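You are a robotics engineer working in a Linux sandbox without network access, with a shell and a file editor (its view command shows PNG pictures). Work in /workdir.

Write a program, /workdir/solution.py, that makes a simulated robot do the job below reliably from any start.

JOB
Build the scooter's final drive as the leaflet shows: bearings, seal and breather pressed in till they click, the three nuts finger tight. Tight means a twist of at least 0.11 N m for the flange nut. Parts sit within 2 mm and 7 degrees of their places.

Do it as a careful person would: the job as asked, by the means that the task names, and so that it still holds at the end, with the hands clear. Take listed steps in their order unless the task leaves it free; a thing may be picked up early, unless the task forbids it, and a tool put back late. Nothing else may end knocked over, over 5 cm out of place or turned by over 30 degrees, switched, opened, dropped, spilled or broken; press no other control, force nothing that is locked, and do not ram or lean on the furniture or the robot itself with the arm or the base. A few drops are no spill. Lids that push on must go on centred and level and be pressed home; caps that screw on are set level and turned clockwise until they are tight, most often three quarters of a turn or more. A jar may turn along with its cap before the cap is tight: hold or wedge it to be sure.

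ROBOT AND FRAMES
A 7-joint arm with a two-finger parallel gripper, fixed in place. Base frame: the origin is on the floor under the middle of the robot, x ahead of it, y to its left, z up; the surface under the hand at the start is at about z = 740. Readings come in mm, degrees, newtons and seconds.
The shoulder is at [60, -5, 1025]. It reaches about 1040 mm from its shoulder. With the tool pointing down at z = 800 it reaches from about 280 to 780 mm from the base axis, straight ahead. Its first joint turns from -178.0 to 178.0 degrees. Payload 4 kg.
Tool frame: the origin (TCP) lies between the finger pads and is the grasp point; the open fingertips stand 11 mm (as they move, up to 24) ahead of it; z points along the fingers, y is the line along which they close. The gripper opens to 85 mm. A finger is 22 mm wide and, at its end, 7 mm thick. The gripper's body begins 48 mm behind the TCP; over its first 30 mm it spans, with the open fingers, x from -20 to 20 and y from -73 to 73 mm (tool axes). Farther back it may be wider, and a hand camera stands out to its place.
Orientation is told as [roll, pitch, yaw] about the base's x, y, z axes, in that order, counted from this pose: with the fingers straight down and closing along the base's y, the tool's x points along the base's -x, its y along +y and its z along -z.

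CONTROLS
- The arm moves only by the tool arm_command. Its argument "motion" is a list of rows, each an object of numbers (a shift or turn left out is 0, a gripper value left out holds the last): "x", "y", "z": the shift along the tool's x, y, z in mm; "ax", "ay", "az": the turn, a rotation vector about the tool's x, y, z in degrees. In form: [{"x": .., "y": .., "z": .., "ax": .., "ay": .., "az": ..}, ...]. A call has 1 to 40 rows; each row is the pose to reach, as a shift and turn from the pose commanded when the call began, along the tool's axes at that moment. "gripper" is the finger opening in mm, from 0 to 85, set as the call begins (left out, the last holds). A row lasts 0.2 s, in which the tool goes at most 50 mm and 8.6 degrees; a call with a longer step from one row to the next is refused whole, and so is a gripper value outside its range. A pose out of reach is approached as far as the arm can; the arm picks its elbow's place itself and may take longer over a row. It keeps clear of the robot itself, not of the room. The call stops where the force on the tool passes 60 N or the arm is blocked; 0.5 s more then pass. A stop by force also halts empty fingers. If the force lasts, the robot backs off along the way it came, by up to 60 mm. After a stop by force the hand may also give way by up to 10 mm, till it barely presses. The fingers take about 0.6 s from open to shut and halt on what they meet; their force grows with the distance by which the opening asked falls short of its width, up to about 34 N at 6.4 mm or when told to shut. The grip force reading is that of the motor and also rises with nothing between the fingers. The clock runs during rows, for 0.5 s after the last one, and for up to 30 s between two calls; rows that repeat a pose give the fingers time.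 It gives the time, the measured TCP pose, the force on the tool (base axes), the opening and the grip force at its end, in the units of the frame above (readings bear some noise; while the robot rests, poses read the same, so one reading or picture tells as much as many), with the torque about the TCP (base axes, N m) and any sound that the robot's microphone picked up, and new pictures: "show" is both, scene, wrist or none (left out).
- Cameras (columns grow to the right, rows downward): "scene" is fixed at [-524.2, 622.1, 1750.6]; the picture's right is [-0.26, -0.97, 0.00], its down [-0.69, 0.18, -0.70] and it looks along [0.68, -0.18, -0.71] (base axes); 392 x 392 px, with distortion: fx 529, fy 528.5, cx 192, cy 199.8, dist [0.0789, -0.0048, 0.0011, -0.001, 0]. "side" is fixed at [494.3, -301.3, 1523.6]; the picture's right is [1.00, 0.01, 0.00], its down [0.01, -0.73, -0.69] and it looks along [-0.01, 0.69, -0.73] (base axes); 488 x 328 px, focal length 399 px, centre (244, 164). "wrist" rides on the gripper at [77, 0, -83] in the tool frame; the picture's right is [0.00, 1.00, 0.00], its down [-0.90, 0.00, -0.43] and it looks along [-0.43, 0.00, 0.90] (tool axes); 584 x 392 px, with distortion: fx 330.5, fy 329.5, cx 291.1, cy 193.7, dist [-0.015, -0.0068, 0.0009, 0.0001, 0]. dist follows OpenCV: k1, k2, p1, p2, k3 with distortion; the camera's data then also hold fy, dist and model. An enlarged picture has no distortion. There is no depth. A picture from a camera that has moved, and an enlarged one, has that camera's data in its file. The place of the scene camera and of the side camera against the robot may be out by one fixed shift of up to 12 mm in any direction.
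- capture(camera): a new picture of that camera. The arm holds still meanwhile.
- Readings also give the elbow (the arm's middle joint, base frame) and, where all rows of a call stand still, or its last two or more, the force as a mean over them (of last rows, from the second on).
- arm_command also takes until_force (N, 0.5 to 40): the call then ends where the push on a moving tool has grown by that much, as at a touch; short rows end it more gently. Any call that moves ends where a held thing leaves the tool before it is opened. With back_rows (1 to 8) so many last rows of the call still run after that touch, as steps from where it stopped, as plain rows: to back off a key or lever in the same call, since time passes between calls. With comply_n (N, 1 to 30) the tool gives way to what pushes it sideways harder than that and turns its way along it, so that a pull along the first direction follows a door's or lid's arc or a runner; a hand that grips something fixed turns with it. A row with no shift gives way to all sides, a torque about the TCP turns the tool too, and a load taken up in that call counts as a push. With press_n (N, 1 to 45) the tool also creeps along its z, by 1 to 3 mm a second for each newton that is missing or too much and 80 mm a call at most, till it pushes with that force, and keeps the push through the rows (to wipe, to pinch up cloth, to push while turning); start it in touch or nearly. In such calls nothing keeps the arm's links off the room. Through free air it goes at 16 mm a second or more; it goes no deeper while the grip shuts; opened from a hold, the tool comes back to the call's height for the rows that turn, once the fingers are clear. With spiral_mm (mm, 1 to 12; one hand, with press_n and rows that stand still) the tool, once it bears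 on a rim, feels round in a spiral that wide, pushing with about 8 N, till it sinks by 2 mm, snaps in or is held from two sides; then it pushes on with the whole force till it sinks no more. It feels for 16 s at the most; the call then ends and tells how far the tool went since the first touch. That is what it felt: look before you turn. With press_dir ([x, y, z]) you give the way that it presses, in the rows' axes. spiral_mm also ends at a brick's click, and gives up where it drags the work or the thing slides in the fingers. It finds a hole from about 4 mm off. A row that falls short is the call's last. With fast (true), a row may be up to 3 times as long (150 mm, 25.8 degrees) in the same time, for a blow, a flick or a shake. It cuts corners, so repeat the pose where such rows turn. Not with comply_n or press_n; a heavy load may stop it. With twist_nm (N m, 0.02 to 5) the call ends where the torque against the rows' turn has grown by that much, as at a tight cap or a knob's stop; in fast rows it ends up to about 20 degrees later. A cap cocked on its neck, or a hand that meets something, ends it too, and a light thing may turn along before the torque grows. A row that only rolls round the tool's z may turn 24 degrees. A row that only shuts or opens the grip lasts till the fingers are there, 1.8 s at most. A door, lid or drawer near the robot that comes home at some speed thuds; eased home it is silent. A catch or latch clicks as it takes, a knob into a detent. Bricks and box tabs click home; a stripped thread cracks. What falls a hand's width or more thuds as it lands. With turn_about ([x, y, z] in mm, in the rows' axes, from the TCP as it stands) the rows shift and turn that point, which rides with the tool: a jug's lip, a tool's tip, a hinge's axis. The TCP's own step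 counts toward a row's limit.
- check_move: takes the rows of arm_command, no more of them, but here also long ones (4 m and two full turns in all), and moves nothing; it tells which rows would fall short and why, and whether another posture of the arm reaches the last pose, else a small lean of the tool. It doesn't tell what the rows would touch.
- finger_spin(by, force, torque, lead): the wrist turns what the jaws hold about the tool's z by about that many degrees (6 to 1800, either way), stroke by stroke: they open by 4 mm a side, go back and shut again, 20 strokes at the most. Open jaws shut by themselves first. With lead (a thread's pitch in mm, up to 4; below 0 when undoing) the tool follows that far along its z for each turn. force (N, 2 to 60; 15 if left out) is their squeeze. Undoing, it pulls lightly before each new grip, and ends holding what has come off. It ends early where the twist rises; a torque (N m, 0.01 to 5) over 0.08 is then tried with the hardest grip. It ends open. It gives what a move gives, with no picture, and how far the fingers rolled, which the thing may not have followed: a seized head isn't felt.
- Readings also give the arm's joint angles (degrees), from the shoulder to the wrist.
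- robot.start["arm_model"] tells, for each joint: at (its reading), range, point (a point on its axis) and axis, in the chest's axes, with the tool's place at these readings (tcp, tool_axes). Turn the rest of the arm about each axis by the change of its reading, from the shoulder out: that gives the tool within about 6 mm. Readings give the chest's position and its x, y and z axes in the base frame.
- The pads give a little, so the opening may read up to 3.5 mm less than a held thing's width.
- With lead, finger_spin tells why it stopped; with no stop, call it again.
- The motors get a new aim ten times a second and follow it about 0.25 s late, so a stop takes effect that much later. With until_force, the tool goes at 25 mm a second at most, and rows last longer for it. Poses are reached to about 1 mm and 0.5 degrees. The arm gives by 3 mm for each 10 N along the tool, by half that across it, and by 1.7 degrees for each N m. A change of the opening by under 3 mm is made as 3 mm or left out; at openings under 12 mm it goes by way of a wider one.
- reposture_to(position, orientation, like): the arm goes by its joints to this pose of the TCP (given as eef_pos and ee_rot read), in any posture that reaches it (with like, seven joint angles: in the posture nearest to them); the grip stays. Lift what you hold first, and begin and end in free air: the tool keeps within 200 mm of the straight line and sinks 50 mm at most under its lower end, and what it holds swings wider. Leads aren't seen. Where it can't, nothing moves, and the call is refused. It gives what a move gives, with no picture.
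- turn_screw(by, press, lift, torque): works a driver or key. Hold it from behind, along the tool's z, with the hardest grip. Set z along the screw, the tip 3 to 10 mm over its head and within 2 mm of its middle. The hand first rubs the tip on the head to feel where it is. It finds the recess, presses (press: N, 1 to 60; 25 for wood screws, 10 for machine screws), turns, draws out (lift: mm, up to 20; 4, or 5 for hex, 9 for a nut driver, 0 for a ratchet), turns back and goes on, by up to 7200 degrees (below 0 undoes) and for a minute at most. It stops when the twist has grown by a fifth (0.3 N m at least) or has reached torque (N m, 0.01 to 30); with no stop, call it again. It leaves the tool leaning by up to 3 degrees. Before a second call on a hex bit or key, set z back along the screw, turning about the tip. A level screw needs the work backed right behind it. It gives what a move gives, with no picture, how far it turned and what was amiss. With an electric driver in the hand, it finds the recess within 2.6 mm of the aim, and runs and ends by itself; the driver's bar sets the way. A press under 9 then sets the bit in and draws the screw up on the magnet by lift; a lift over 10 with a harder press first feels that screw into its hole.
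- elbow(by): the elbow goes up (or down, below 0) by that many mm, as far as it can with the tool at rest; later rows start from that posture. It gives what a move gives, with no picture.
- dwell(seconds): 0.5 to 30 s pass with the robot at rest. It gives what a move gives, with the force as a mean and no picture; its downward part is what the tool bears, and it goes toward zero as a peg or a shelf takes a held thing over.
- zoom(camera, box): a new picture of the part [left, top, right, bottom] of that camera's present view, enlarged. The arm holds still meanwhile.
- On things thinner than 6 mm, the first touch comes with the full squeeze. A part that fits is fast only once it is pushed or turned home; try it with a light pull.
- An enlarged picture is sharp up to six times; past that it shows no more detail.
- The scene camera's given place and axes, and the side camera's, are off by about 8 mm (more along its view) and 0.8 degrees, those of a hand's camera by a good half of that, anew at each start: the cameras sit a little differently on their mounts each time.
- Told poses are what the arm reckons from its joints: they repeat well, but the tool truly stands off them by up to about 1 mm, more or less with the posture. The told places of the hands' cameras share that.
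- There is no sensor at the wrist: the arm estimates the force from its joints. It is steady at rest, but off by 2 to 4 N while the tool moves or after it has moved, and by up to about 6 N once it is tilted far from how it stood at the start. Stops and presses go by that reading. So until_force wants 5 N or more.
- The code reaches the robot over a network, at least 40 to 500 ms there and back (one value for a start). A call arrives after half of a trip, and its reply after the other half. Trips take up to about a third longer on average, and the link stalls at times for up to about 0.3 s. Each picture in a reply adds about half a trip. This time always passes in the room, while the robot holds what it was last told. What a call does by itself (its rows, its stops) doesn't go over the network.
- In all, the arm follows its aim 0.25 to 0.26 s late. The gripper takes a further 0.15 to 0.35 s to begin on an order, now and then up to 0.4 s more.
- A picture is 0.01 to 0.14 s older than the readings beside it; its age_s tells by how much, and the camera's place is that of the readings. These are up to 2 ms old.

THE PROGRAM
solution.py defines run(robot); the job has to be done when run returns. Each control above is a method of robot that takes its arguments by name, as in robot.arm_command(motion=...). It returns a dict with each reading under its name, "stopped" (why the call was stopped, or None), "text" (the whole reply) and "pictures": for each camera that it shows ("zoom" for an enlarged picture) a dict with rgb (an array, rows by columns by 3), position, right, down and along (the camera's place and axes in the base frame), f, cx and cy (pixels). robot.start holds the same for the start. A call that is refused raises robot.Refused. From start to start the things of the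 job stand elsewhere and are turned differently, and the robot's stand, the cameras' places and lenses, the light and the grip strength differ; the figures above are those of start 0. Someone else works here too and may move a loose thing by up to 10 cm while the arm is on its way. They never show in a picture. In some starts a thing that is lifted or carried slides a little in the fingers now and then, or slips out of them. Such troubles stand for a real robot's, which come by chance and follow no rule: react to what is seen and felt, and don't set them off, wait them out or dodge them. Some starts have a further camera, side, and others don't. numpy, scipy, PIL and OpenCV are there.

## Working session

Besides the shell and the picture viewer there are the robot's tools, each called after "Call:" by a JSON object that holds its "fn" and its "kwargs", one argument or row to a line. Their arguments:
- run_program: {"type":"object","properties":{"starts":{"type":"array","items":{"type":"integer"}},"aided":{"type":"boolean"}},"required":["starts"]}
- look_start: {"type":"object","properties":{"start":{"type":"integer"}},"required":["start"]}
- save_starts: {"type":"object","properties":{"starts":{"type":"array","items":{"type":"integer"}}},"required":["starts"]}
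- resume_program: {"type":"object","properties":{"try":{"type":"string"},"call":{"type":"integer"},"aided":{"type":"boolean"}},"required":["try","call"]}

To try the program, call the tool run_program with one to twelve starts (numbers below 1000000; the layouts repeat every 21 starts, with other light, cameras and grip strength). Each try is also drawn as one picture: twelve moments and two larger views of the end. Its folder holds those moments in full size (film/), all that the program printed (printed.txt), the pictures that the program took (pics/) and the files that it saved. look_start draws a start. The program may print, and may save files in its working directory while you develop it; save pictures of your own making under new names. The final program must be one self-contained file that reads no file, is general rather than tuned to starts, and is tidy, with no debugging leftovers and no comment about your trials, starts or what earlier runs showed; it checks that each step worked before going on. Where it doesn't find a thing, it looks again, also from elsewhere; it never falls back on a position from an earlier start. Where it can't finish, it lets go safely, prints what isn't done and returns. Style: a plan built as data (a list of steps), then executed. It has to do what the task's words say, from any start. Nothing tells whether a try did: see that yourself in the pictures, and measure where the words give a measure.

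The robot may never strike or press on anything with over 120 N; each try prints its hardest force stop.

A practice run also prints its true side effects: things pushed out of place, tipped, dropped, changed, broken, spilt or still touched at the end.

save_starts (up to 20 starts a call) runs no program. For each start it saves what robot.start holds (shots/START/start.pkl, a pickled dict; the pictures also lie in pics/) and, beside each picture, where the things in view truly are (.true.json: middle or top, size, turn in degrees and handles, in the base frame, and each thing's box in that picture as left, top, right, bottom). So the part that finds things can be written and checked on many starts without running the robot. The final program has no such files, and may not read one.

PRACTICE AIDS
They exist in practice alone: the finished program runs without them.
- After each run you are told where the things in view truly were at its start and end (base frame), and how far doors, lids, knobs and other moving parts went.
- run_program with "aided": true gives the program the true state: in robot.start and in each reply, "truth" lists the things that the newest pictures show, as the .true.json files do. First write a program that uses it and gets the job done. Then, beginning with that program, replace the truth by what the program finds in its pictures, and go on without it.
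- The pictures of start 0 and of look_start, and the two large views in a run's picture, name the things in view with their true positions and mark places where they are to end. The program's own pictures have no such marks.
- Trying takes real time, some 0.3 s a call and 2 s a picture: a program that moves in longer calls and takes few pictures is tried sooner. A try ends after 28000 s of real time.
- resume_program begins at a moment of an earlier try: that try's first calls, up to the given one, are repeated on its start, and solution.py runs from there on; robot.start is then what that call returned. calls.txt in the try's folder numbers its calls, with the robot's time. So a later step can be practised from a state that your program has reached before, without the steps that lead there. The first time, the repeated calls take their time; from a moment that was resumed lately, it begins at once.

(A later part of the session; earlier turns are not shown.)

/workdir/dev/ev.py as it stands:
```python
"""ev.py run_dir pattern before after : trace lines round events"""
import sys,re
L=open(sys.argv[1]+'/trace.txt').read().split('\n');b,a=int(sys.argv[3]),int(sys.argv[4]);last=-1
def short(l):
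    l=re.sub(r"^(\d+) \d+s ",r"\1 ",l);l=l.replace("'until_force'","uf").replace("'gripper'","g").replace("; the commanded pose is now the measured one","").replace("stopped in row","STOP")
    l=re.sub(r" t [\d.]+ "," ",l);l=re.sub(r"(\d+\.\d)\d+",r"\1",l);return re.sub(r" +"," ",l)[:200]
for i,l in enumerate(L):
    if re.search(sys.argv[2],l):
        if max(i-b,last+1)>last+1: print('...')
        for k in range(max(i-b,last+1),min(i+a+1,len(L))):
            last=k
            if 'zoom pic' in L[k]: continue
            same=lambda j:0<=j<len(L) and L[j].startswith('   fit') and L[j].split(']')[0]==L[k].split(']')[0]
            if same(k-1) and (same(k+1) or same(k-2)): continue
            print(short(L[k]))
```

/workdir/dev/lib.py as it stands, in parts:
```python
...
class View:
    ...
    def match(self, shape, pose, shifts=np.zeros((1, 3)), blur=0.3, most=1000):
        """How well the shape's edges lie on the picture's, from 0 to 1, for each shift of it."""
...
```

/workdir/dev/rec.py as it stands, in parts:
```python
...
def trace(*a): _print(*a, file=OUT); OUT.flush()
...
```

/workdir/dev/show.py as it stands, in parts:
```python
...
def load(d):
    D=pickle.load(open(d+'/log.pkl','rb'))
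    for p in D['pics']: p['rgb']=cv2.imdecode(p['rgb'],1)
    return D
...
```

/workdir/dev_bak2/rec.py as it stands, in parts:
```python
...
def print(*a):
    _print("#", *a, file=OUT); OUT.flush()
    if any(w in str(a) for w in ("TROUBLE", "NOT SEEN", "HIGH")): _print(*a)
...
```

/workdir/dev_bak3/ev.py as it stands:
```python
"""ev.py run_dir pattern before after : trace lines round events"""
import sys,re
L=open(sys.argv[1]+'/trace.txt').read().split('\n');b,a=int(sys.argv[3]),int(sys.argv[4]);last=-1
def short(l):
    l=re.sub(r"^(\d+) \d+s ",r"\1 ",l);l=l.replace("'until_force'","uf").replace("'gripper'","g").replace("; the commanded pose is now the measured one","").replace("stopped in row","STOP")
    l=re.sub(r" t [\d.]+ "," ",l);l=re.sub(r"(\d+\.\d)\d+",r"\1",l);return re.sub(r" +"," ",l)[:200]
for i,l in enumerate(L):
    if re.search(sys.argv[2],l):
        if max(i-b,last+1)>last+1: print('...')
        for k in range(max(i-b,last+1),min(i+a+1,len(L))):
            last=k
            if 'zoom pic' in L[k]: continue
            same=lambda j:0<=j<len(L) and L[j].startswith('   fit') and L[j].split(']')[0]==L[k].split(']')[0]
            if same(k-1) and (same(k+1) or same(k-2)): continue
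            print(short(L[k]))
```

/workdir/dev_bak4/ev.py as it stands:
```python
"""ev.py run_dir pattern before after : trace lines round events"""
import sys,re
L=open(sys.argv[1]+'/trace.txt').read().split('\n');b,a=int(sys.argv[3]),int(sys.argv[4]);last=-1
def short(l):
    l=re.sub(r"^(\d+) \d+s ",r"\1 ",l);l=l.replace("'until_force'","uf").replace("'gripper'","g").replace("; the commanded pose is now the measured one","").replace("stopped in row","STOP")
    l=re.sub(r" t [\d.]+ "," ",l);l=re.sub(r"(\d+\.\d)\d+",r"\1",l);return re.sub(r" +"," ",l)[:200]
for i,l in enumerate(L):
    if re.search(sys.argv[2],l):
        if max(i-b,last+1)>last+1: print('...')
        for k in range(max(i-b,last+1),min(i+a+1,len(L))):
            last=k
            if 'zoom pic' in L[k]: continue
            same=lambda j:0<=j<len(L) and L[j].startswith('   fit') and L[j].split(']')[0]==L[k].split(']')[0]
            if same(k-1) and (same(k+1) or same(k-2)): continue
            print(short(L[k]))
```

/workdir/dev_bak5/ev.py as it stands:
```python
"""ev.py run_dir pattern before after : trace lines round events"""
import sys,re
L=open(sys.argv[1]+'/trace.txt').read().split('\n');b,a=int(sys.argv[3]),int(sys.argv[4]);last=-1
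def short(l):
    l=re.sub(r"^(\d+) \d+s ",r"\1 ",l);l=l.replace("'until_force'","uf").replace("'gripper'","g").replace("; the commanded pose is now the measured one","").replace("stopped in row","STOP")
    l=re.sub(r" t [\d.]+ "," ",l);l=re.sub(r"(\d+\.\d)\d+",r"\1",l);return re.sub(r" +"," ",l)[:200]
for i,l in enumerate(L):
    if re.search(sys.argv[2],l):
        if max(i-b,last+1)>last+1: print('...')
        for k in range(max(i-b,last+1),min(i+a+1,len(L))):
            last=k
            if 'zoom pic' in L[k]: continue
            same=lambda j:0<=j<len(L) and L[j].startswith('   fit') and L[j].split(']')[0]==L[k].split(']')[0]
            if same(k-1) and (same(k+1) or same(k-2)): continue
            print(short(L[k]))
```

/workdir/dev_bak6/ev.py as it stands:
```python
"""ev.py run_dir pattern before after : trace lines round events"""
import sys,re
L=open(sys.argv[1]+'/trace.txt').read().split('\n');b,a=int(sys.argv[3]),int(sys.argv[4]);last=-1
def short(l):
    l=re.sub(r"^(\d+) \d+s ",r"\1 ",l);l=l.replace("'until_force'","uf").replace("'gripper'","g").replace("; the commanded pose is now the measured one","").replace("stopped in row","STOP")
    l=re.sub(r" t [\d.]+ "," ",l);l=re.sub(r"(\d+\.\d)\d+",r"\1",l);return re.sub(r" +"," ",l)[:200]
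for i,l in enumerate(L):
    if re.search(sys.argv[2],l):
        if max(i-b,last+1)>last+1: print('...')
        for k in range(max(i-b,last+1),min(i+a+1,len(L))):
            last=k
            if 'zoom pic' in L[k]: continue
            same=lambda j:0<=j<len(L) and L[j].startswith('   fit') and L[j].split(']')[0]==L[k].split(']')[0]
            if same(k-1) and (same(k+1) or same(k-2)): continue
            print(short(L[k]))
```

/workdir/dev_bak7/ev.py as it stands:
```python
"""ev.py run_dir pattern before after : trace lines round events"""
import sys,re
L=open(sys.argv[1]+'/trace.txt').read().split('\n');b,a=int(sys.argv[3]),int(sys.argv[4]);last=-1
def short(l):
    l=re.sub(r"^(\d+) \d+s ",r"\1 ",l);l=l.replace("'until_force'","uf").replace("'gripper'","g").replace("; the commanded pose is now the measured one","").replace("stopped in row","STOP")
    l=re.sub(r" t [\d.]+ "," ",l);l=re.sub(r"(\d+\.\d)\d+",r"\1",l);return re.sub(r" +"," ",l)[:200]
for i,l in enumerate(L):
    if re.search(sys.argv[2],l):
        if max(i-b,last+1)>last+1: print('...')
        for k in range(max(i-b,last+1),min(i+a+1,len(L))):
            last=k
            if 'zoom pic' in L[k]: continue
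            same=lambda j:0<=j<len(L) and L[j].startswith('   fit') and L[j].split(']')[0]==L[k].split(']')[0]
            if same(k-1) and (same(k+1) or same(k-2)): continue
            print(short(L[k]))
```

View /workdir/pics/t.png

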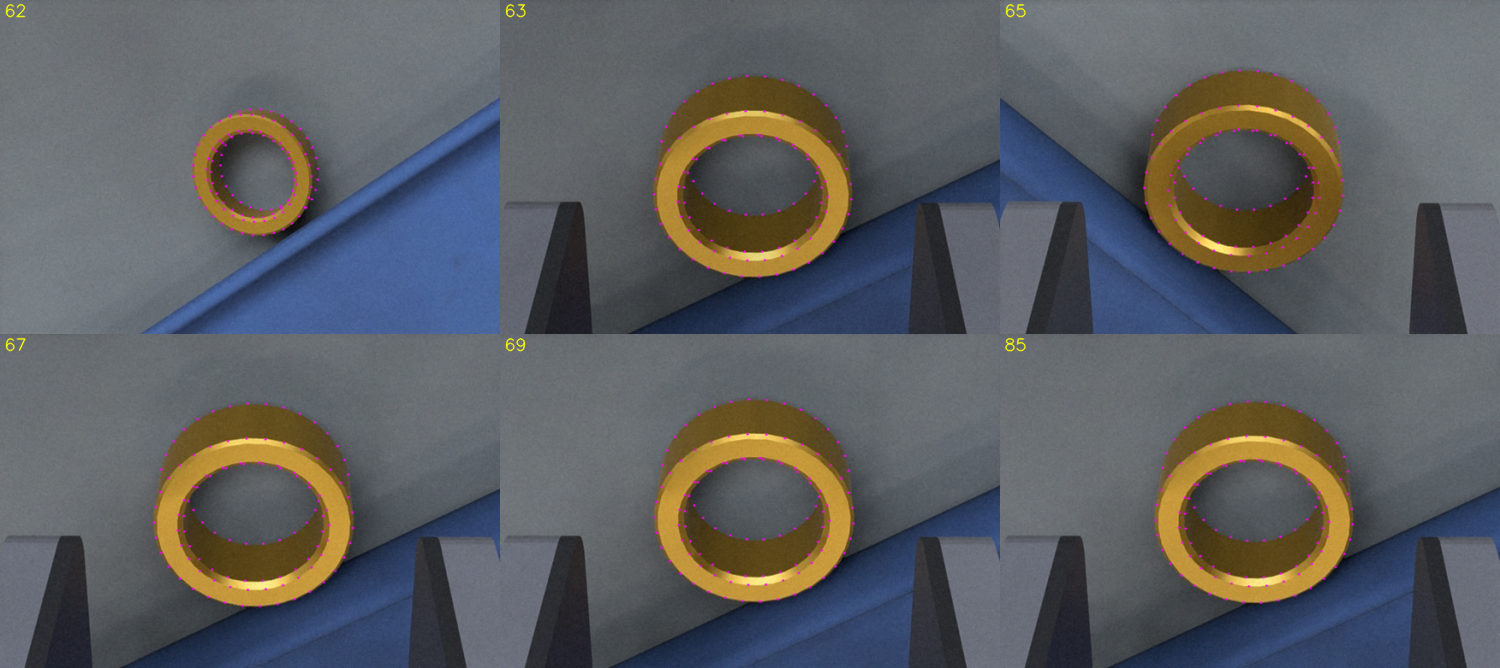

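```bash
cd /workdir; awk '/=== step 13/{f=1} f' runs/027_start58/trace.txt | cut -c1-230 | head -75; ls shots | head -30; python3 - <<'E'
import json,glob
f=sorted(glob.glob('/workdir/shots/*/pics/*scene.true.json'))[0]
d=json.load(open(f)); print(f, type(d))
for t in (d if isinstance(d,list) else d['things'] if 'things' in d else d): print(t if not isinstance(t,dict) else {k:t[k] for k in t if k in('name','size')})
E
```

```text
=== step 13 cover from call 348
349 903s arm 19 {} t 663.7 [273.9, 583.4, 875.4] [-0.1, 0.0, -110.2] F [0.8, -1.5, -0.2] w 21.7 0.0 e 1288  
350 zoom pic 121
   fit cover [121] [248.06 640.05 745.2 ] d [-0.11  0.31 -0.  ] yaw -40.3 tilt 0.0 q 0.84
   fit cover [121] [246.83 638.17 741.  ] d [-0.34 -0.57  0.  ] yaw -39.8 tilt 0.0 q 0.49
351 907s arm 6 {'gripper': 31.0} t 667.3 [247.1, 640.6, 842.7] [-0.1, 0.1, -85.3] F [-0.2, -0.5, 0.3] w 30.8 0.1 e 1230  
352 zoom pic 122
   fit cover [122] [248.52 640.32 745.2 ] d [-0.04 -0.23 -0.  ] yaw -40.4 tilt 0.0 q 0.82
   fit cover [121, 122] [248.1  640.11 745.2 ] d [-0.42 -0.22 -0.  ] yaw -40.3 tilt 0.0 q 0.79
   fit cover [121, 122] [247.81 638.28 741.  ] d [-0.73  0.6   0.  ] yaw -40.4 tilt 0.0 q 0.39
   fit cover [122] [248.52 640.32 745.2 ] d [ 0.42  0.21 -0.  ] yaw -40.4 tilt 0.0 q 0.82
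353 911s arm 3 {'until_force': 7} t 670.0 [248.2, 640.4, 814.1] [-0.1, 0.1, -85.3] F [0.2, 0.7, 0.4] w 30.8 0.1 e 1220  
354 zoom pic 123
   fit cover [123] [248.71 640.4  745.2 ] d [ 0.19  0.08 -0.  ] yaw -40.4 tilt 0.0 q 0.81
355 915s arm 3 {'gripper': 0.0} t 672.0 [247.8, 640.5, 814.5] [-0.1, 0.1, -85.3] F [-0.9, 0.4, 0.4] w 22.0 32.4 e 1220  
356 918s arm 4 {} t 673.5 [247.7, 641.3, 827.9] [-0.2, 0.1, -85.3] F [0.1, -0.3, -5.1] w 22.0 32.6 e 1224  
357 921s arm 14 {} t 675.6 [281.6, 544.1, 920.9] [-0.1, 0.3, -71.5] F [2.4, -0.4, 0.8] w 0.0 26.6 e 1323  heard: thud|stopped in row 8: the held thing left the tool; the commanded pose is now the measured one
# TROUBLE the part slipped out of the fingers
358 923s arm 3 {'gripper': 8.0} t 677.3 [281.9, 543.9, 921.1] [-0.1, 0.3, -71.5] F [1.1, -0.5, -0.1] w 8.0 0.0 e 1323  
359 925s arm 2 {} t 678.6 [281.8, 543.8, 919.8] [-0.1, 0.3, -71.5] F [1.3, -0.5, 0.0] w 8.0 0.0 e 1323  
360 926s arm 4 {} t 680.1 [256.4, 481.7, 1001.3] [-0.1, 0.1, -71.6] F [-1.5, 0.3, 0.6] w 8.0 0.0 e 1380  
361 928s rep 0 {'position': [241.05, 444.54, 1100.0], 'orientation': [0.0, 25.5, -112.16], 'like': [67.84, 0.0, 0.0, 95.0, 0.0, 60.0, 0.0]} t 682.6 [241.1, 444.4, 1099.6] [0.2, 25.5, -112.0] F [-1.0, 0.5, 0.0] w 8.0 0.0 e 1444  
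362 929s arm 5 {'gripper': 85.0} t 684.3 [303.9, 507.3, 971.1] [-0.3, 25.2, -115.8] F [0.7, -1.6, -1.4] w 85.0 0.1 e 1412  
363 zoom pic 124
364 932s arm 3 {'gripper': 85.0} t 686.0 [239.1, 532.9, 970.7] [-0.1, 25.6, -108.9] F [-0.1, -1.0, -0.2] w 85.0 0.0 e 1414  
365 zoom pic 125
# take_stock [('cover', [224.0, 570.0, 745.0])] cpu 1
366 936s arm 5 {} t 689.1 [251.2, 513.6, 875.3] [-0.1, -0.1, -110.2] F [-1.7, -0.9, -0.8] w 85.0 0.0 e 1341  
367 zoom pic 126
   fit cover [126] [224.17 570.05 745.2 ] d [-0.07  0.22  0.  ] yaw -21.7 tilt 0.0 q 0.55
   fit cover [126] [224.45 570.7  741.  ] d [-0.29  0.37 -0.  ] yaw -22.3 tilt 0.0 q 0.42
368 940s arm 5 {'gripper': 85.0} t 692.5 [249.8, 535.0, 971.4] [0.3, 25.7, -109.3] F [1.2, -0.2, -2.0] w 85.0 0.0 e 1412  
369 zoom pic 127
370 942s arm 3 {'gripper': 85.0} t 694.2 [182.6, 555.2, 970.5] [0.1, 25.6, -102.8] F [1.3, -1.6, -0.4] w 85.0 0.2 e 1411  
371 zoom pic 128
# take_stock [('cover', [225.0, 570.0, 745.0])] cpu 1
# TROUBLE the cover is no longer where it was
372 945s arm 3 {} t 696.9 [183.1, 555.6, 919.7] [0.0, 25.6, -102.8] F [0.5, -0.8, -0.9] w 85.0 0.0 e 1398  
373 946s arm 5 {} t 698.6 [250.8, 514.3, 874.6] [-0.2, 0.4, -110.5] F [0.5, -0.4, -1.6] w 85.0 0.0 e 1343  
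374 zoom pic 129
   fit cover [129] [224.42 569.97 745.2 ] d [ 0.2  -0.06  0.  ] yaw -21.7 tilt 0.0 q 0.55
   fit cover [129] [224.72 570.43 741.  ] d [ 0.   -0.09  0.  ] yaw -22.0 tilt 0.0 q 0.44
375 951s arm 5 {'gripper': 85.0} t 702.2 [250.6, 535.4, 970.6] [0.1, 25.5, -109.5] F [0.7, -0.8, -0.3] w 85.0 0.1 e 1412  
376 zoom pic 130
377 953s arm 3 {'gripper': 85.0} t 703.9 [183.1, 555.1, 970.6] [0.0, 25.4, -102.7] F [1.6, -0.9, -0.4] w 85.0 0.0 e 1411  
378 zoom pic 131
# take_stock [('cover', [225.0, 570.0, 745.0])] cpu 1
# TROUBLE the cover is no longer where it was
379 957s arm 3 {} t 706.6 [183.3, 555.1, 919.8] [-0.1, 25.4, -102.7] F [1.4, 0.0, -0.5] w 85.0 0.0 e 1399  
380 958s arm 5 {} t 708.4 [251.5, 513.9, 874.3] [-0.1, 0.0, -110.7] F [0.4, -0.4, 0.3] w 85.0 0.1 e 1342  
381 zoom pic 132
   fit cover [132] [224.42 570.04 745.2 ] d [ 0.24 -0.1   0.  ] yaw -21.7 tilt 0.0 q 0.54
   fit cover [132] [224.65 570.6  741.  ] d [-0.03 -0.04 -0.  ] yaw -22.2 tilt 0.0 q 0.43
382 962s arm 5 {'gripper': 85.0} t 711.7 [250.3, 535.3, 970.8] [-0.1, 25.6, -109.6] F [-1.2, -1.1, 0.3] w 85.0 0.1 e 1412  
383 zoom pic 133
384 964s arm 3 {'gripper': 85.0} t 713.5 [182.4, 554.7, 970.7] [0.2, 25.6, -102.5] F [0.5, -1.0, -1.4] w 85.0 0.0 e 1412  
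385 zoom pic 134
# take_stock [('cover', [225.0, 570.0, 745.0])] cpu 1
# TROUBLE the cover is no longer where it was
386 967s arm 3 {} t 716.1 [183.4, 555.2, 919.4] [0.1, 25.6, -102.6] F [0.5, -1.5, 0.6] w 85.0 0.1 e 1398  
387 969s arm 5 {} t 717.9 [251.5, 514.0, 874.4] [-0.1, 0.0, -110.4] F [0.9, 0.1, 0.3] w 85.0 0.0 e 1342  
388 zoom pic 135
   fit cover [135] [224.43 570.11 745.2 ] d [0.3  0.21 0.  ] yaw -21.7 tilt 0.0 q 0.56
   fit cover [135] [224.76 570.45 741.  ] d [0.13 0.05 0.  ] yaw -22.0 tilt 0.0 q 0.43
389 973s arm 5 {'gripper': 85.0} t 721.3 [249.7, 535.9, 970.5] [0.0, 25.3, -109.5] F [-0.1, -1.3, -0.9] w 85.0 0.1 e 1410  
390 zoom pic 136
391 975s arm 3 {'gripper': 85.0} t 723.0 [182.5, 554.8, 970.7] [-0.1, 25.6, -102.9] F [0.9, -3.0, -0.4] w 85.0 0.1 e 1412  
392 zoom pic 137
# take_stock [('cover', [225.0, 570.0, 745.0])] cpu 1
# TROUBLE the cover is no longer where it was
393 979s arm 3 {} t 725.8 [183.2, 555.0, 919.4] [-0.1, 25.6, -102.9] F [0.0, -0.6, 0.3] w 85.0 0.0 e 1399  
394 980s arm 5 {} t 727.5 [251.4, 514.5, 874.9] [-0.1, 0.1, -110.3] F [1.2, 0.7, -0.7] w 85.0 0.0 e 1342  
395 zoom pic 138
   fit cover [138] [224.37 570.22 745.2 ] d [-0.13 -0.09  0.  ] yaw -21.7 tilt 0.0 q 0.55
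   fit cover [138] [224.68 570.87 741.  ] d [0.17 0.06 0.  ] yaw -22.3 tilt 0.0 q 0.43
0
1
10
11
12
13
14
15
16
17
18
19
2
20
3
4
5
6
7
8
9
/workdir/shots/0/pics/000_scene.true.json <class 'dict'>
{'name': 'gear case on its stand', 'size': [200.0, 130.0, 86.0]}
{'name': 'dark countershaft', 'size': [28.0, 28.0, 50.0]}
{'name': 'long output shaft', 'size': [19.0, 19.0, 80.0]}
{'name': 'golden input shaft', 'size': [28.0, 28.0, 50.0]}
{'name': 'large final gear', 'size': [68.0, 68.0, 20.0]}
{'name': 'smaller counter gear', 'size': [60.0, 60.0, 16.0]}
{'name': 'bronze collar', 'size': [22.0, 22.0, 9.0]}
{'name': 'countershaft washer', 'size': [28.0, 28.0, 2.0]}
{'name': 'case dowel', 'size': [8.0, 8.0, 22.0]}
{'name': 'case dowel', 'size': [8.0, 8.0, 22.0]}
{'name': 'green case gasket', 'size': [170.0, 102.0, 2.0]}
{'name': 'gear case cover', 'size': [170.0, 102.0, 60.0]}
{'name': 'ball bearing', 'size': [35.0, 35.0, 11.0]}
{'name': 'ball bearing', 'size': [35.0, 35.0, 11.0]}
{'name': 'ball bearing', 'size': [35.0, 35.0, 11.0]}
{'name': 'flange nut', 'size': [18.0, 18.0, 12.0]}
```

View /workdir/runs/027_start58/film.png

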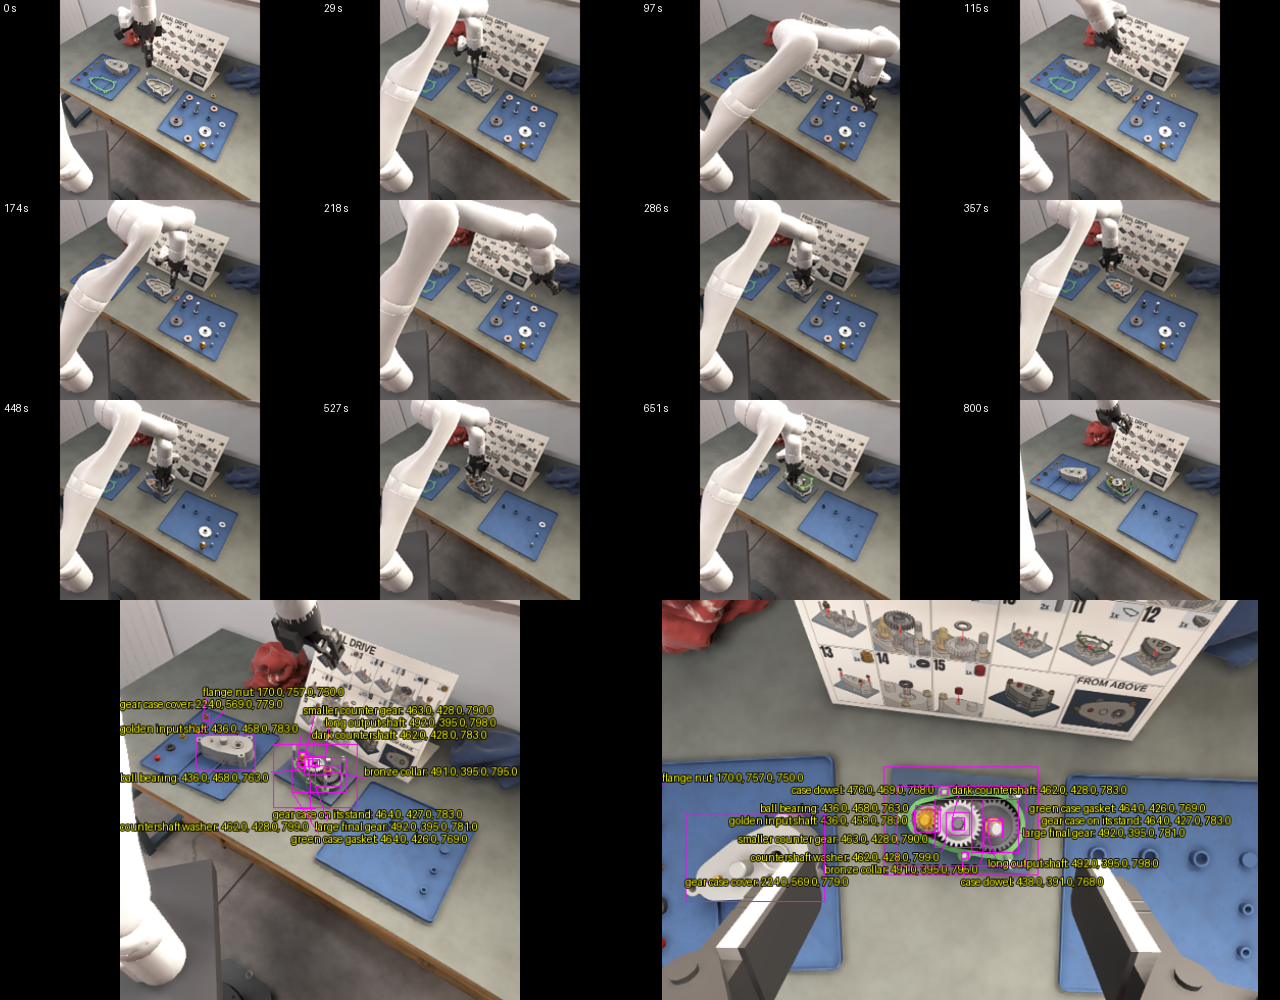

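```bash
cd /workdir; python3 dev/ev.py runs/027_start61 "TROUBLE the arm fell" 14 10; echo; echo =======; python3 dev/ev.py runs/027_start55 "TROUBLE" 22 45
```

```text
...
344 arm 4 {g: 23.0} [310.9, 386.9, 863.5] [0.1, 0.1, 3.2] F [0.8, 1.4, 2.2] w 23.5 0.2 e 1369 
345 arm 3 {uf: 7} [310.9, 386.4, 841.1] [0.0, 0.1, 3.1] F [0.0, 1.6, 1.6] w 23.5 0.0 e 1360 
346 fin 0 {'by': 200, 'force': 15, 'torque': 0.2, 'lead': 1.2} [308.7, 387.9, 840.7] [0.4, -0.1, 163.2] F [-0.3, 2.7, 2.3] w 22.4 0.2 e 1353 0.0 fingers rolled: 200.0|strokes: 2
347 fin 0 {'by': 200, 'force': 15, 'torque': 0.2, 'lead': 1.2} [309.3, 387.7, 839.4] [0.5, -0.3, 143.0] F [0.1, 1.8, 1.3] w 22.4 0.0 e 1357 0.0 fingers rolled: 200.0|strokes: 3
348 fin 0 {'by': 200, 'force': 15, 'torque': 0.2, 'lead': 1.2} [309.9, 387.2, 839.3] [0.2, 0.5, 59.0] F [0.1, 1.6, 0.8] w 22.4 0.1 e 1327 0.0 fingers rolled: 67.0|strokes: 3|stopped: the twist at the 
349 fin 0 {'by': 200, 'force': 15, 'torque': 0.2, 'lead': 1.2} [309.9, 387.2, 839.2] [0.1, 0.6, 54.2] F [-0.3, 0.9, 2.3] w 22.4 0.0 e 1327 0.0 fingers rolled: 2.0|strokes: 2|stopped: the twist at the 
350 arm 2 {} [309.1, 387.4, 861.2] [0.1, 0.5, 54.2] F [1.0, 0.8, 0.7] w 22.4 0.1 e 1335 
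351 elb 0 {'by': 300} [309.3, 387.3, 861.1] [0.1, 0.6, 54.2] F [1.5, 1.7, 2.1] w 22.4 0.2 e 1372 out of reach, approached as far as the arm can: row 1
 fit cover [118] [373.5 424.8 770.3] d [-0.3 0.0 -0. ] yaw 30.8 tilt 0.0 q 0.6
 fit nut [118] [309.9 386.6 813.4 ] d [-0.0 0.0 -0.2] yaw 110.1 tilt 0.1 q 0.8
# gauge (np.float64(0.5), False) 
=== step 15 second nut from call 352
353 arm 20 {} [139.0, 494.8, 874.8] [0.3, 0.5, 28.6] F [0.1, 1.0, 0.9] w 22.4 0.1 e 1072 out of reach, approached as far as the arm can: row 13 (row 13: joint 7 at its end (1 is at the shoulder); shor
# TROUBLE the arm fell short of a pose
354 arm 2 {} [139.2, 494.6, 878.6] [0.4, 0.5, 28.6] F [1.0, 0.3, 0.1] w 22.4 0.0 e 1075 
355 arm 5 {} [140.9, 497.2, 909.4] [0.3, 0.5, 29.1] F [0.3, 2.3, -1.1] w 22.4 0.1 e 1081 out of reach, approached as far as the arm can: row 2 (row 2: joint 6, 7 at its end (1 is at the shoulder); sho
# TROUBLE the arm fell short of a pose
356 rep 0 {'position': [135.6, 474.0, 1100.0], 'orientation': [0.0, 25.5, -99.0], 'like': [80.9, 0.0, 0.0, 95.0, 0.0, 60.0, 0.0]} [135.7, 474.0, 1099.7] [-0.2, 25.2, -99.4] F [-0.8, 1.8, 1.9] w 22.4 0
357 arm 8 {} [155.1, 597.0, 876.1] [0.3, 0.3, -99.0] F [0.7, 1.3, 1.2] w 22.4 0.1 e 1306 
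 fit nut [119] [117.3 645.4 745.0] d [ 0.1 0.1 -0. ] yaw 37.2 tilt 0.0 q 0.9
 fit nut [119] [116.3 644.8 740.8] d [0.1 0.0 0. ] yaw 37.2 tilt 0.0 q 0.9
359 arm 7 {g: 23.0} [115.6, 645.4, 791.0] [-0.2, 0.2, -82.7] F [0.4, 2.3, 0.7] w 22.4 0.0 e 1235 
 fit nut [120] [117.0 643.0 740.8] d [-0.3 -0.3 0. ] yaw 36.6 tilt 0.0 q 0.8
 fit nut [119, 120] [117.0 645.5 745.0] d [ 0.2 -0.1 -0. ] yaw 36.8 tilt 0.0 q 0.9
 fit nut [119, 120] [117.0 642.9 740.8] d [-0.0 -0.0 0. ] yaw 36.7 tilt 0.0 q 0.8

=======
...
437 arm 2 {} [486.8, 380.6, 877.4] [0.0, -0.1, -99.4] F [-1.5, -0.9, -0.2] w 28.0 11.9 e 1325 
 fit seal [135] [486.6 380.6 852.0] d [-0.0 -0.0 -0.2] yaw -9.3 tilt 0.2 q 0.7
 fit seal [135] [486.6 380.6 852.0] d [-0.0 0. -0.2] yaw 0.7 tilt 0.2 q 0.7
 fit cover [135] [461.8 415.1 770.1] d [ 0.0 -0.1 -0. ] yaw -54.0 tilt 0.0 q 0.6
439 arm 2 {} [486.2, 380.9, 869.4] [0.0, -0.1, -99.4] F [-1.2, -1.2, 1.3] w 28.0 11.4 e 1323 
 fit seal [136] [486.3 380.8 844.0] d [-0.0 -0.0 -0.0] yaw -9.3 tilt 0.2 q 0.6
 fit seal [136] [486.3 380.8 844.0] d [-0.0 -0.0 -0. ] yaw -17.3 tilt 0.2 q 0.6
 fit cover [136] [461.8 415.2 770.1] d [ 0.0 0.0 -0. ] yaw -54.0 tilt 0.0 q 0.6
441 arm 3 {uf: 10.0} [486.8, 382.3, 857.2] [0.1, 0.8, -99.4] F [-1.0, 0.1, 0.8] w 28.0 13.3 e 1320 STOP 2: FORCE
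# lower 20.0 
442 arm 2 {} [486.6, 382.1, 857.0] [-0.4, -0.1, -99.3] F [0.5, 3.0, 0.7] w 28.0 13.1 e 1316 
443 arm 3 {g: 34.0} [486.3, 380.1, 857.1] [-0.3, -0.6, -99.3] F [-0.4, -0.2, 1.2] w 34.0 0.1 e 1316 
444 arm 4 {} [486.5, 380.7, 877.6] [-0.3, -0.6, -99.3] F [-0.5, -1.0, 0.8] w 34.0 0.0 e 1323 
 fit cover [137] [461.8 415.1 770.1] d [-0.0 -0.0 -0. ] yaw -54.0 tilt 0.0 q 0.6
 fit seal [137] [486.2 381.1 811.2] d [-0.1 0.0 -0.1] yaw -9.3 tilt 0.0 q 0.2
446 arm 11 {} [466.5, 380.8, 884.4] [0.3, -0.1, -178.1] F [-0.8, 0.1, 1.2] w 34.0 0.0 e 1339 
 fit cover [138] [462.1 414.7 770.1] d [-0.1 0.0 -0. ] yaw -54.0 tilt 0.0 q 0.7
 fit seal [137, 138] [486.5 380.9 830.3] d [-0.2 0.2 -0.1] yaw -9.2 tilt 0.1 q 0.4
# TROUBLE the seal isn't in its place
448 arm 2 {} [466.5, 379.8, 875.5] [0.3, -0.1, -178.0] F [-1.0, 0.0, 1.5] w 34.0 0.0 e 1335 
449 arm 5 {} [439.4, 354.9, 1001.1] [0.2, -0.1, -178.0] F [-1.1, -0.4, 1.1] w 34.0 0.0 e 1385 
450 rep 0 {'position': [410.3, 328.0, 1100.0], 'orientation': [0.0, 25.5, -136.8], 'like': [43.1, 0.0, 0.0, 95.0, 0.0, 60.0, 0.0]} [410.5, 328.2, 1100.2] [0.0, 25.5, -136.7] F [-1.1, -1.9, 1.5] w 34.0
451 arm 5 {g: 85.0} [490.5, 337.3, 970.7] [0.0, 25.3, -141.8] F [-2.0, -2.1, 0.2] w 85.2 0.2 e 1418 
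453 arm 3 {g: 85.0} [443.4, 390.0, 970.2] [0.0, 25.4, -134.8] F [-1.7, -1.5, 0.5] w 85.2 0.1 e 1417 
455 arm 5 {} [515.4, 406.5, 930.7] [-0.2, 0.3, -138.2] F [-0.8, -0.5, 0.9] w 85.2 0.1 e 1316 
457 arm 17 {} [448.3, 393.4, 930.9] [-0.1, -0.4, -14.4] F [0.3, -0.6, 1.1] w 85.2 0.2 e 1341 
459 arm 20 {} [478.9, 360.8, 930.6] [-0.1, -0.2, -174.4] F [-0.8, -0.2, 1.8] w 85.2 0.1 e 1354 
460 arm 12 {} [494.3, 342.0, 930.1] [0.2, 0.3, 98.1] F [-0.7, -0.1, 1.5] w 85.2 0.1 e 1342 
# tumbled 0 [139, 140, 141, 142, 143] cpu 27 [(0.6, [486.1, 382.0, 836.7], 24), (0.3, [486.0, 382.7, 830.4], 4)] truth []
462 arm 3 {} [482.2, 399.4, 884.8] [-0.2, -0.1, 103.4] F [0.3, 0.2, 1.6] w 85.2 0.1 e 1313 
464 arm 16 {} [473.0, 369.9, 885.1] [0.2, -0.1, -138.2] F [-0.5, -1.6, 0.6] w 85.2 0.2 e 1340 
466 arm 16 {} [503.5, 375.9, 884.1] [0.2, 0.0, -19.7] F [-1.2, -0.6, 0.6] w 85.2 0.0 e 1308 
# close [144, 145, 146, 139, 140] 0.6 [486.4, 381.9, 836.4] 23
# find_fallen (([486.4, 381.9, 836.4], 23), 'case', [41.0, 0.0, 96.0]) cpu 31
# plan_cross_grasp (array([ 42., 572., 853., 39., 2., 0.]), np.float64(28.0), 'room 7.2', 'low 88.7') cpu 1
468 arm 2 {} [503.6, 376.0, 889.0] [0.2, 0.0, -19.8] F [-0.8, -0.6, 0.2] w 85.2 0.0 e 1309 
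469 arm 11 {g: 37.0} [447.9, 345.9, 889.4] [0.0, 0.1, -99.1] F [-0.1, -1.1, 1.0] w 37.6 0.0 e 1360 
470 arm 3 {} [486.0, 381.1, 933.3] [0.0, 2.5, -99.0] F [-1.4, -1.7, 0.3] w 37.6 0.1 e 1348 
471 arm 5 {uf: 7} [485.8, 381.3, 852.4] [0.0, 2.5, -99.1] F [-0.5, -0.8, 0.9] w 37.6 0.1 e 1323 
472 arm 3 {g: 24.5} [486.2, 381.6, 853.6] [0.0, 2.5, -99.1] F [-0.7, -0.8, 3.1] w 28.0 11.3 e 1323 
473 arm 4 {} [486.4, 382.2, 867.0] [0.0, 2.5, -99.1] F [-1.1, -0.9, 0.4] w 28.0 11.3 e 1328 
# plan_setting_down (array([ 90., 634., 772., -0., 25., 0.]), 'tilt', 0) cpu 0
474 arm 18 {} [57.9, 518.9, 889.4] [-0.3, -0.2, -89.9] F [-0.7, -0.2, -0.2] w 28.0 11.6 e 1358 
475 arm 8 {} [57.3, 633.8, 798.4] [-0.2, 25.0, -90.0] F [-2.3, -0.4, 0.3] w 28.0 11.3 e 1318 
476 arm 3 {uf: 6} [57.3, 633.5, 770.2] [-0.1, 25.0, -89.9] F [-2.5, -1.1, 0.8] w 28.0 10.9 e 1302 
477 arm 3 {g: 37.0} [57.4, 633.6, 770.3] [-0.1, 25.0, -89.9] F [-2.5, -1.2, 1.0] w 36.8 0.1 e 1302 
478 arm 4 {} [57.8, 634.0, 801.1] [-0.1, 25.0, -90.0] F [-1.3, -0.5, 1.0] w 36.8 0.0 e 1319 
479 arm 4 {} [57.8, 633.2, 890.3] [-0.1, 25.0, -89.9] F [-2.4, -1.5, 0.6] w 36.8 0.0 e 1359 
480 arm 6 {} [57.9, 519.6, 1002.3] [0.1, 0.0, -90.2] F [-0.6, -0.3, 0.5] w 36.8 0.0 e 1384 
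481 rep 0 {'position': [58.7, 480.0, 1100.0], 'orientation': [0.0, 25.5, -89.8], 'like': [90.1, 0.0, 0.0, 95.0, 0.0, 60.0, 0.0]} [58.1, 479.6, 1100.7] [0.0, 25.3, -89.9] F [-1.2, -0.2, 0.4] w 36.8 0.1
482 arm 6 {g: 85.0} [94.3, 615.4, 970.0] [0.2, 25.7, -93.0] F [-2.0, -1.5, 1.1] w 85.2 0.2 e 1392 
484 arm 3 {g: 85.0} [23.2, 614.4, 971.1] [0.1, 25.8, -86.3] F [-1.2, -0.7, 1.3] w 85.2 0.1 e 1394 
486 arm 5 {} [58.0, 669.7, 930.5] [-0.2, -0.2, -89.9] F [-1.0, -0.3, 0.0] w 85.2 0.2 e 1248 
```

```bash
cd /workdir; for d in runs/0*_start*; do if [ -f $d/trace.txt ]; then grep -H -B3 "TROUBLE the part slipped" $d/trace.txt | grep "held thing" | sed -E 's/^runs.([0-9]+_start[0-9]+).trace.txt.([0-9]+) [0-9]+s/\1 \2/' | cut -c1-150 | sed 's/F \[[^]]*\]//' ; fi; done | head -50; cat dev/x3.py; cat dev/x4.py
```

```text
017_start28 84 arm 4 {} t 158.6 [658.4, -284.9, 784.1] [0.1, -0.2, 150.6]  w 23.4 0.1 stopped in row 4: the held thing left the tool;
017_start28 206 arm 13 {} t 392.6 [522.0, -290.1, 885.7] [-0.3, 0.3, 135.4]  w 0.0 32.2 heard: thud|stopped in row 5: the held thing
017_start30 195 arm 15 {} t 402.4 [655.2, 105.4, 883.6] [0.1, -0.3, -162.5]  w 0.0 25.2 stopped in row 4: the held thing left the to
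017_start31 92 arm 20 {} t 165.9 [560.6, 180.6, 877.4] [0.1, -0.3, 164.6]  w 0.0 21.5 stopped in row 5: the held thing left the too
017_start31 164 arm 11 {} t 298.8 [366.7, 324.8, 886.4] [0.1, -0.3, -130.3]  w 0.0 20.8 stopped in row 8: the held thing left the to
017_start31 392 arm 20 {} t 703.6 [370.4, 423.8, 873.5] [0.2, -0.1, -166.7]  w 22.4 0.0 stopped in row 19: the held thing left the t
017_start32 47 arm 4 {} t 80.8 [670.9, 167.9, 784.0] [0.0, -0.1, -161.3]  w 24.0 0.0 stopped in row 4: the held thing left the tool
017_start32 164 arm 11 {} t 295.8 [438.5, 185.6, 870.5] [0.2, 0.2, -149.4]  w 0.0 27.0 stopped in row 3: the held thing left the tool
019_start34 178 arm 4 {} t 308.8 [834.2, 320.9, 783.6] [-0.1, 29.9, -135.0]  w 0.0 30.1 e 1150  stopped in row 4: the held thing lef
019_start34 471 arm 20 {} t 1109.5 [304.1, 517.1, 877.9] [-0.4, -0.2, -76.9]  w 24.0 0.0 e 1319  stopped in row 15: the held thing l
019_start35 144 arm 13 {} t 240.4 [389.2, 370.2, 888.2] [0.2, -0.1, -125.3]  w 0.0 24.5 e 1373  heard: thud|stopped in row 11: the 
019_start36 62 arm 4 {} t 104.7 [680.6, 233.1, 784.6] [0.3, 0.1, -163.7]  w 0.0 23.9 e 1218  stopped in row 4: the held thing left 
021_start1 49 arm 20 {} t 114.0 [281.4, -709.4, 879.3] [0.0, 13.7, 118.2]  w 2.4 2.3 e 1239  stopped in row 5: the held thing left t
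022_start11 86 arm 20 {} t 162.0 [594.4, 266.4, 876.0] [-0.2, 0.1, -153.6]  w 12.1 2.1 e 1310  stopped in row 4: the held thing left
022_start5 360 arm 4 {} t 822.5 [699.3, 61.6, 819.5] [-0.2, -0.1, -175.2]  w 0.0 29.1 e 1251  stopped in row 4: the held thing left
022_start5 392 arm 20 {} t 872.8 [567.5, 108.5, 886.9] [0.2, 0.2, -77.5]  w 0.0 29.0 e 1360  stopped in row 19: the held thing left 
022_start6 204 arm 20 {} t 428.3 [384.4, 296.6, 887.2] [0.0, 0.2, -144.3]  w 0.0 31.9 e 1397  heard: thud|stopped in row 9: the held
022_start6 442 arm 4 {} t 1022.4 [557.7, 67.0, 794.6] [0.3, -0.2, -169.7]  w 0.0 31.5 e 1319  stopped in row 4: the held thing left 
022_start6 487 arm 16 {} t 1126.8 [220.0, 561.5, 919.7] [-0.2, 0.0, -88.0]  w 0.0 31.9 e 1332  stopped in row 4: the held thing left
022_start9 89 arm 14 {} t 204.8 [552.6, 146.6, 875.9] [-0.1, 0.1, -177.6]  w 0.0 2.2 e 1359  stopped in row 6: the held thing left 
022_start9 378 arm 20 {} t 921.6 [583.3, 286.3, 896.4] [0.2, 2.5, 130.3]  w 7.9 0.0 e 1271  stopped in row 4: the held thing left the
022_start9 436 arm 14 {} t 1110.9 [655.0, 128.0, 886.6] [0.3, 0.0, -171.0]  w 0.0 29.8 e 1291  stopped in row 4: the held thing left
022_start9 464 arm 15 {} t 1191.4 [649.6, 159.5, 886.4] [0.2, 0.5, -154.7]  w 0.0 32.2 e 1296  stopped in row 5: the held thing left
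023_start15 163 arm 11 {} t 466.9 [504.5, 291.3, 897.8] [0.2, 45.2, -165.7]  w 0.0 32.8 e 1367  stopped in row 4: the held thing le
023_start16 1194 arm 14 {} t 3062.6 [560.5, 220.4, 886.2] [0.0, 0.3, -134.7]  w 0.0 28.6 e 1347  heard: thud|stopped in row 6: the he
024_start46 432 arm 18 {} t 1010.9 [363.9, 456.8, 877.2] [0.1, 0.2, -142.2]  w 23.1 0.0 e 1343  heard: thud|stopped in row 12: the 
024_start53 194 arm 19 {} t 322.4 [335.3, 351.2, 885.5] [-0.2, -0.4, -129.6]  w 0.0 32.4 e 1392  stopped in row 12: the held thing l
024_start53 251 arm 13 {} t 530.1 [489.8, 103.0, 905.0] [-7.3, -1.5, -156.5]  w 7.2 0.0 e 1393  heard: thud|stopped in row 10: the h
027_start58 39 arm 14 {} t 108.6 [515.9, 368.9, 875.6] [0.6, 0.1, -142.8]  w 0.0 23.8 e 1318  heard: thud|stopped in row 13: the h
027_start58 357 arm 14 {} t 675.6 [281.6, 544.1, 920.9] [-0.1, 0.3, -71.5]  w 0.0 26.6 e 1323  heard: thud|stopped in row 8: the hel
027_start59 86 arm 17 {} t 183.6 [584.6, 70.5, 875.7] [0.2, 0.4, 127.8]  w 0.0 29.0 e 1351  stopped in row 17: the held thing left t

# ---- deliberate drops
RNG = np.random.default_rng(int(abs(hash(tuple(CFG["steps"])))) % 1000)
DROPS = {2: 1, 5: 1, 6: 2, 8: 1, 14: 1, 17: 2, 18: 1}
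Job.screw = lambda s, step, height: None
_place = Job.place
def _drop(s, step):
    k = FULL.index(step); rng = np.random.default_rng(int(abs(s.case[0, 3]) * 1000) + 17 * k + DROPS.get(k, 0))
    if DROPS.get(k, 0) == 0: return _place(s, step)
    DROPS[k] -= 1; share = rng.uniform(0.3, 1.0)
    spot = share * apply(s.case, step.place) + (1 - share) * s.taken_from[:3, 3] + rng.normal(0, 10, 3)
    lean = rng.choice([0, 0, 25, 60]) if "gear" not in step.kind else rng.choice([0, 50, 80, 80])
    goal = from_polar(bearing_of(spot), min(range_of(spot), 620), s.floor + CLEAR + (s.under if lean == 0 else 50), rng.choice([-90, 90]), lean)
    s.lean_over(goal); s.arm.fingers(GRIPS[step.kind].width + 25)
    trace("# DROP", step.kind, lean, np.round(apply(inv(s.case), spot)))
    raise Trouble("dropped")
Job.place = _drop
_do2 = Job.do
def _go(s, step):
    try: _do2(s, step)
    except (Trouble, KeyError) as e:
        trace("# FAILED", step.name, e); _print("FAILED", step.name); s.held = s.placed = s.lost_near = None; s.get_clear()
Job.do = _go

# ---- deliberate drops; a recovered part is picked once more and put back
DROPS = {3: 1, 4: 1, 5: 1, 7: 1, 10: 1, 14: 1, 18: 1}
class Done(Exception): pass
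def _drop(s, step):
    k = FULL.index(step); rng = np.random.default_rng(int(abs(s.case[0, 3]) * 1000) + 17 * k + DROPS.get(k, 0))
    if DROPS.get(k, 0) == 0:
        s.arm.lift(25); s.put_back(); raise Done
    DROPS[k] -= 1; share = rng.uniform(0.05, 0.9)
    spot = share * apply(s.case, step.place) + (1 - share) * s.taken_from[:3, 3] + rng.normal(0, 10, 3)
    lean = rng.choice([0, 15, 30]) if "shaft" in step.kind or step.kind == "dowel" else 80 if "gear" in step.kind else 60
    goal = from_polar(bearing_of(spot), min(range_of(spot), 620), s.floor + CLEAR + max(s.under, 50 * (lean > 0)), rng.choice([-90, 90]), lean)
    s.lean_over(goal); s.arm.fingers(GRIPS[step.kind].width + 25)
    trace("# DROP", step.kind, lean, np.round(apply(inv(s.case), spot)))
    raise Trouble("dropped")
Job.place = _drop
_do2 = Job.do
def _go(s, step):
    try: _do2(s, step)
    except Done: trace("# RECOVERED")
    except (Trouble, KeyError) as e:
        trace("# FAILED", step.name, e); _print("FAILED", step.name); s.held = s.placed = s.lost_near = None; s.get_clear()
Job.do = _go
TRIES = 6
_spots = spots_round
def spots_round(point): return _spots(point)[:7]
Job.plan_placing = lambda s, step, held, under: (0, 0)
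```

```bash
cd /workdir; python3 - <<'E'
import json,glob,re,collections
f=sorted(glob.glob('/workdir/shots/*/pics/*scene.true.json'))[0]
d=json.load(open(f))
for t in d['things']:
    if 'cover' in t['name'] or 'gasket' in t['name']: print(t)
H=collections.defaultdict(list)
for f in glob.glob('runs/01[79]_*/trace.txt')+glob.glob('runs/02[47]_*/trace.txt'):
    k=None
    for l in open(f):
        m=re.match(r'=== step (\d+) (.*) from',l)
        if m: k=(int(m[1]),m[2])
        m=re.match(r'# lower ([-\d.]+)',l)
        if m: H[k].append(float(m[1]))
for k in sorted(H):
    v=sorted(H[k]); print(k,len(v),'min',v[0],'med',v[len(v)//2],'top',v[-6:])
E
cat dev/tools.py; cat dev/t29.py
```

```text
{'name': 'green case gasket', 'centre': [177.0, 551.0, 752.0], 'size': [170.0, 102.0, 2.0], 'yaw': -52.0, 'tilt': 0, 'foot_top_z': [751.0, 752.0], 'box': [113, 262, 176, 320]}
{'name': 'gear case cover', 'centre': [293.0, 641.0, 774.0], 'size': [170.0, 102.0, 60.0], 'yaw': -52.0, 'tilt': 0, 'foot_top_z': [744.0, 804.0], 'box': [63, 224, 129, 287]}
(0, 'wide-end bearing') 29 min 4.3 med 4.9 top [5.3, 5.3, 5.5, 5.7, 5.7, 5.7]
(1, 'middle bearing') 27 min 4.6 med 5.2 top [5.5, 5.6, 5.7, 5.7, 5.9, 6.4]
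(2, 'narrow-end bearing') 26 min 9.0 med 10.1 top [10.3, 10.3, 10.5, 10.6, 10.6, 10.8]
(3, 'countershaft') 31 min -0.6 med 0.1 top [1.2, 1.6, 14.3, 17.6, 18.1, 19.7]
(4, 'output shaft') 27 min -1.0 med -0.2 top [0.1, 0.1, 0.2, 0.2, 0.3, 1.0]
(5, 'large gear') 26 min 0.0 med 0.5 top [0.7, 0.7, 0.8, 0.8, 1.0, 1.7]
(6, 'collar') 25 min -0.9 med 0.0 top [0.3, 0.4, 0.5, 1.4, 1.6, 1.6]
(7, 'input shaft') 26 min -1.9 med 0.0 top [0.2, 0.2, 0.4, 0.7, 1.5, 7.0]
(8, 'small gear') 25 min -0.4 med -0.0 top [0.2, 0.2, 0.3, 0.4, 0.5, 1.2]
(9, 'washer') 25 min 1.1 med 1.9 top [2.4, 2.5, 2.5, 2.5, 2.5, 2.6]
(10, 'first dowel') 27 min -0.9 med -0.4 top [-0.1, -0.1, 0.5, 1.3, 8.6, 8.7]
(11, 'second dowel') 25 min -0.9 med -0.5 top [-0.3, -0.3, -0.3, -0.3, -0.1, 0.6]
(12, 'gasket') 25 min 29.8 med 30.3 top [30.6, 30.6, 30.8, 30.9, 30.9, 31.4]
(13, 'cover') 24 min -1.1 med -0.4 top [-0.2, 0.0, 0.1, 0.1, 0.4, 37.9]
(14, 'first nut') 24 min 6.1 med 6.9 top [7.2, 7.3, 7.3, 7.5, 7.7, 8.2]
(15, 'second nut') 24 min 6.2 med 7.1 top [7.4, 7.5, 7.5, 7.7, 7.8, 8.3]
(16, 'third nut') 24 min 6.3 med 6.9 top [7.2, 7.3, 7.3, 7.3, 7.5, 8.2]
(17, 'seal') 27 min 3.3 med 4.2 top [4.8, 18.2, 18.5, 20.0, 21.6, 22.1]
(18, 'breather') 24 min -0.9 med 0.6 top [0.7, 0.9, 0.9, 1.0, 1.0, 1.7]
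import sys,pickle,glob,time;sys.path.insert(0,'/workdir/dev')
import numpy as np,cv2
from mont import mont
np.set_printoptions(precision=2,suppress=True,linewidth=170)
KIND={'gear case on its stand':'case','dark countershaft':'countershaft','long output shaft':'output shaft','golden input shaft':'input shaft','large final gear':'large gear','smaller counter gear':'small gear','bronze collar':'collar','countershaft washer':'washer','case dowel':'dowel','green case gasket':'gasket','gear case cover':'cover','ball bearing':'bearing','flange nut':'nut','oil seal':'seal','red breather cap':'breather','seal':'seal','breather':'breather'}
def overlay(v,items,scale=1,crop=None,r=10):
    im=cv2.resize(v.image.astype(np.uint8),None,fx=scale,fy=scale,interpolation=cv2.INTER_CUBIC)
    allp=[]
    for shape,pose in items:
        P=(v.project(v.outline(shape,pose)[0])+.5)*scale-.5;allp.append(P)
        for u,w in P: cv2.circle(im,(int(round(u*16)),int(round(w*16))),r,(255,0,255),-1,cv2.LINE_AA,4)
    if crop and len(allp[0]):
        P=allp[0];c=(P.min(0)+P.max(0))/2;h=(P.max(0)-P.min(0)).max()/2*1.15+8
        M=np.array([[crop/2/h,0,crop/2-c[0]*crop/2/h],[0,crop/2/h,crop/2-c[1]*crop/2/h]])
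        im=cv2.warpAffine(v.image.astype(np.uint8),M,(crop,crop),flags=cv2.INTER_CUBIC)
        for P in allp:
            for u,w in ((P+.5)/scale-.5)@M[:,:2].T+M[:,2]: cv2.circle(im,(int(round(u*16)),int(round(w*16))),r,(255,0,255),-1,cv2.LINE_AA,4)
    return im
"""offline: wide (+close) search with colour cue. args: run_start:case ..."""
from t27 import *
import time
def setup(D,d,ci):
    step,tr=info(d,ci);C=D['cases'][ci];st=D['states'][step];case=st['d']['case'];sh=TUMBLED[C['kind']]
    loose=[(a,b) for a,b in st['loose'] if (norm(C['solids'][:,:2]-b[:2,3],axis=1)<3).any() or a in('gasket',)]
    parts=[Part(*p) for p in [('case',case)]+[(a,case@b) for a,b in st['built'].values()]+loose]
    first=[int(m) for m in re.findall(r'zoom pic (\d+)',open(d+'/trace.txt').read().split(f'=== step {step} ')[1])]
    e=[e for e in D['log'] if e['kind']==C['kind'] and e['views'][-1]>first[0] and len(e['views'])==1][0];v=view(D,e['views'][0]);v.solids=e['solids']
    own=v.read(v.smooth,apply(e['pose'],sh.body))
    V=[view(D,i) for i in C['views']];T=likeness_table(own,V)
    for v in V:v.attune(T,parts)
    return C,V,parts,tr,T
def like(V,sh,P): return np.concatenate([v.read(v.likeness,apply(P,sh.body)) for v in V]).mean()
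def fmt(V,sh,R,tr):
    return ' '.join('%.2f/L%.2f/t%d'%(evidence(V,sh,P),like(V,sh,P),tilt_of(levelled(sh,P)))+('*' if any(norm(apply(P,sh.middle)-t[0])<5 for t in tr) else '') for P in R)
if __name__=='__main__':
  cur=None;ims=[]
  for a in sys.argv[1:]:
    d,ci=a.split(':');d='runs/'+d.replace('_','_start');ci=int(ci)
    if d!=cur: D=load(d);cur=d
    C,V,parts,tr,T=setup(D,d,ci);sh=TUMBLED[C['kind']];sc=C['floor'],solids_of(parts);t=time.time()
    R=find_tumbled(V,sh,C.get('boxes') or boxes_round(C['point'],sh,*sc),*sc)
    print(a,C['kind'],'%.0fs'%(time.time()-t),fmt(V,sh,R[:3],tr),'T',[t[1] for t in tr],flush=True)
    ims.append(cv2.cvtColor(np.uint8(V[2].likeness*255),cv2.COLOR_GRAY2RGB))
  mont(ims,4,'pics/t_%s.png'%sys.argv[1].replace(':','_'),360)
```

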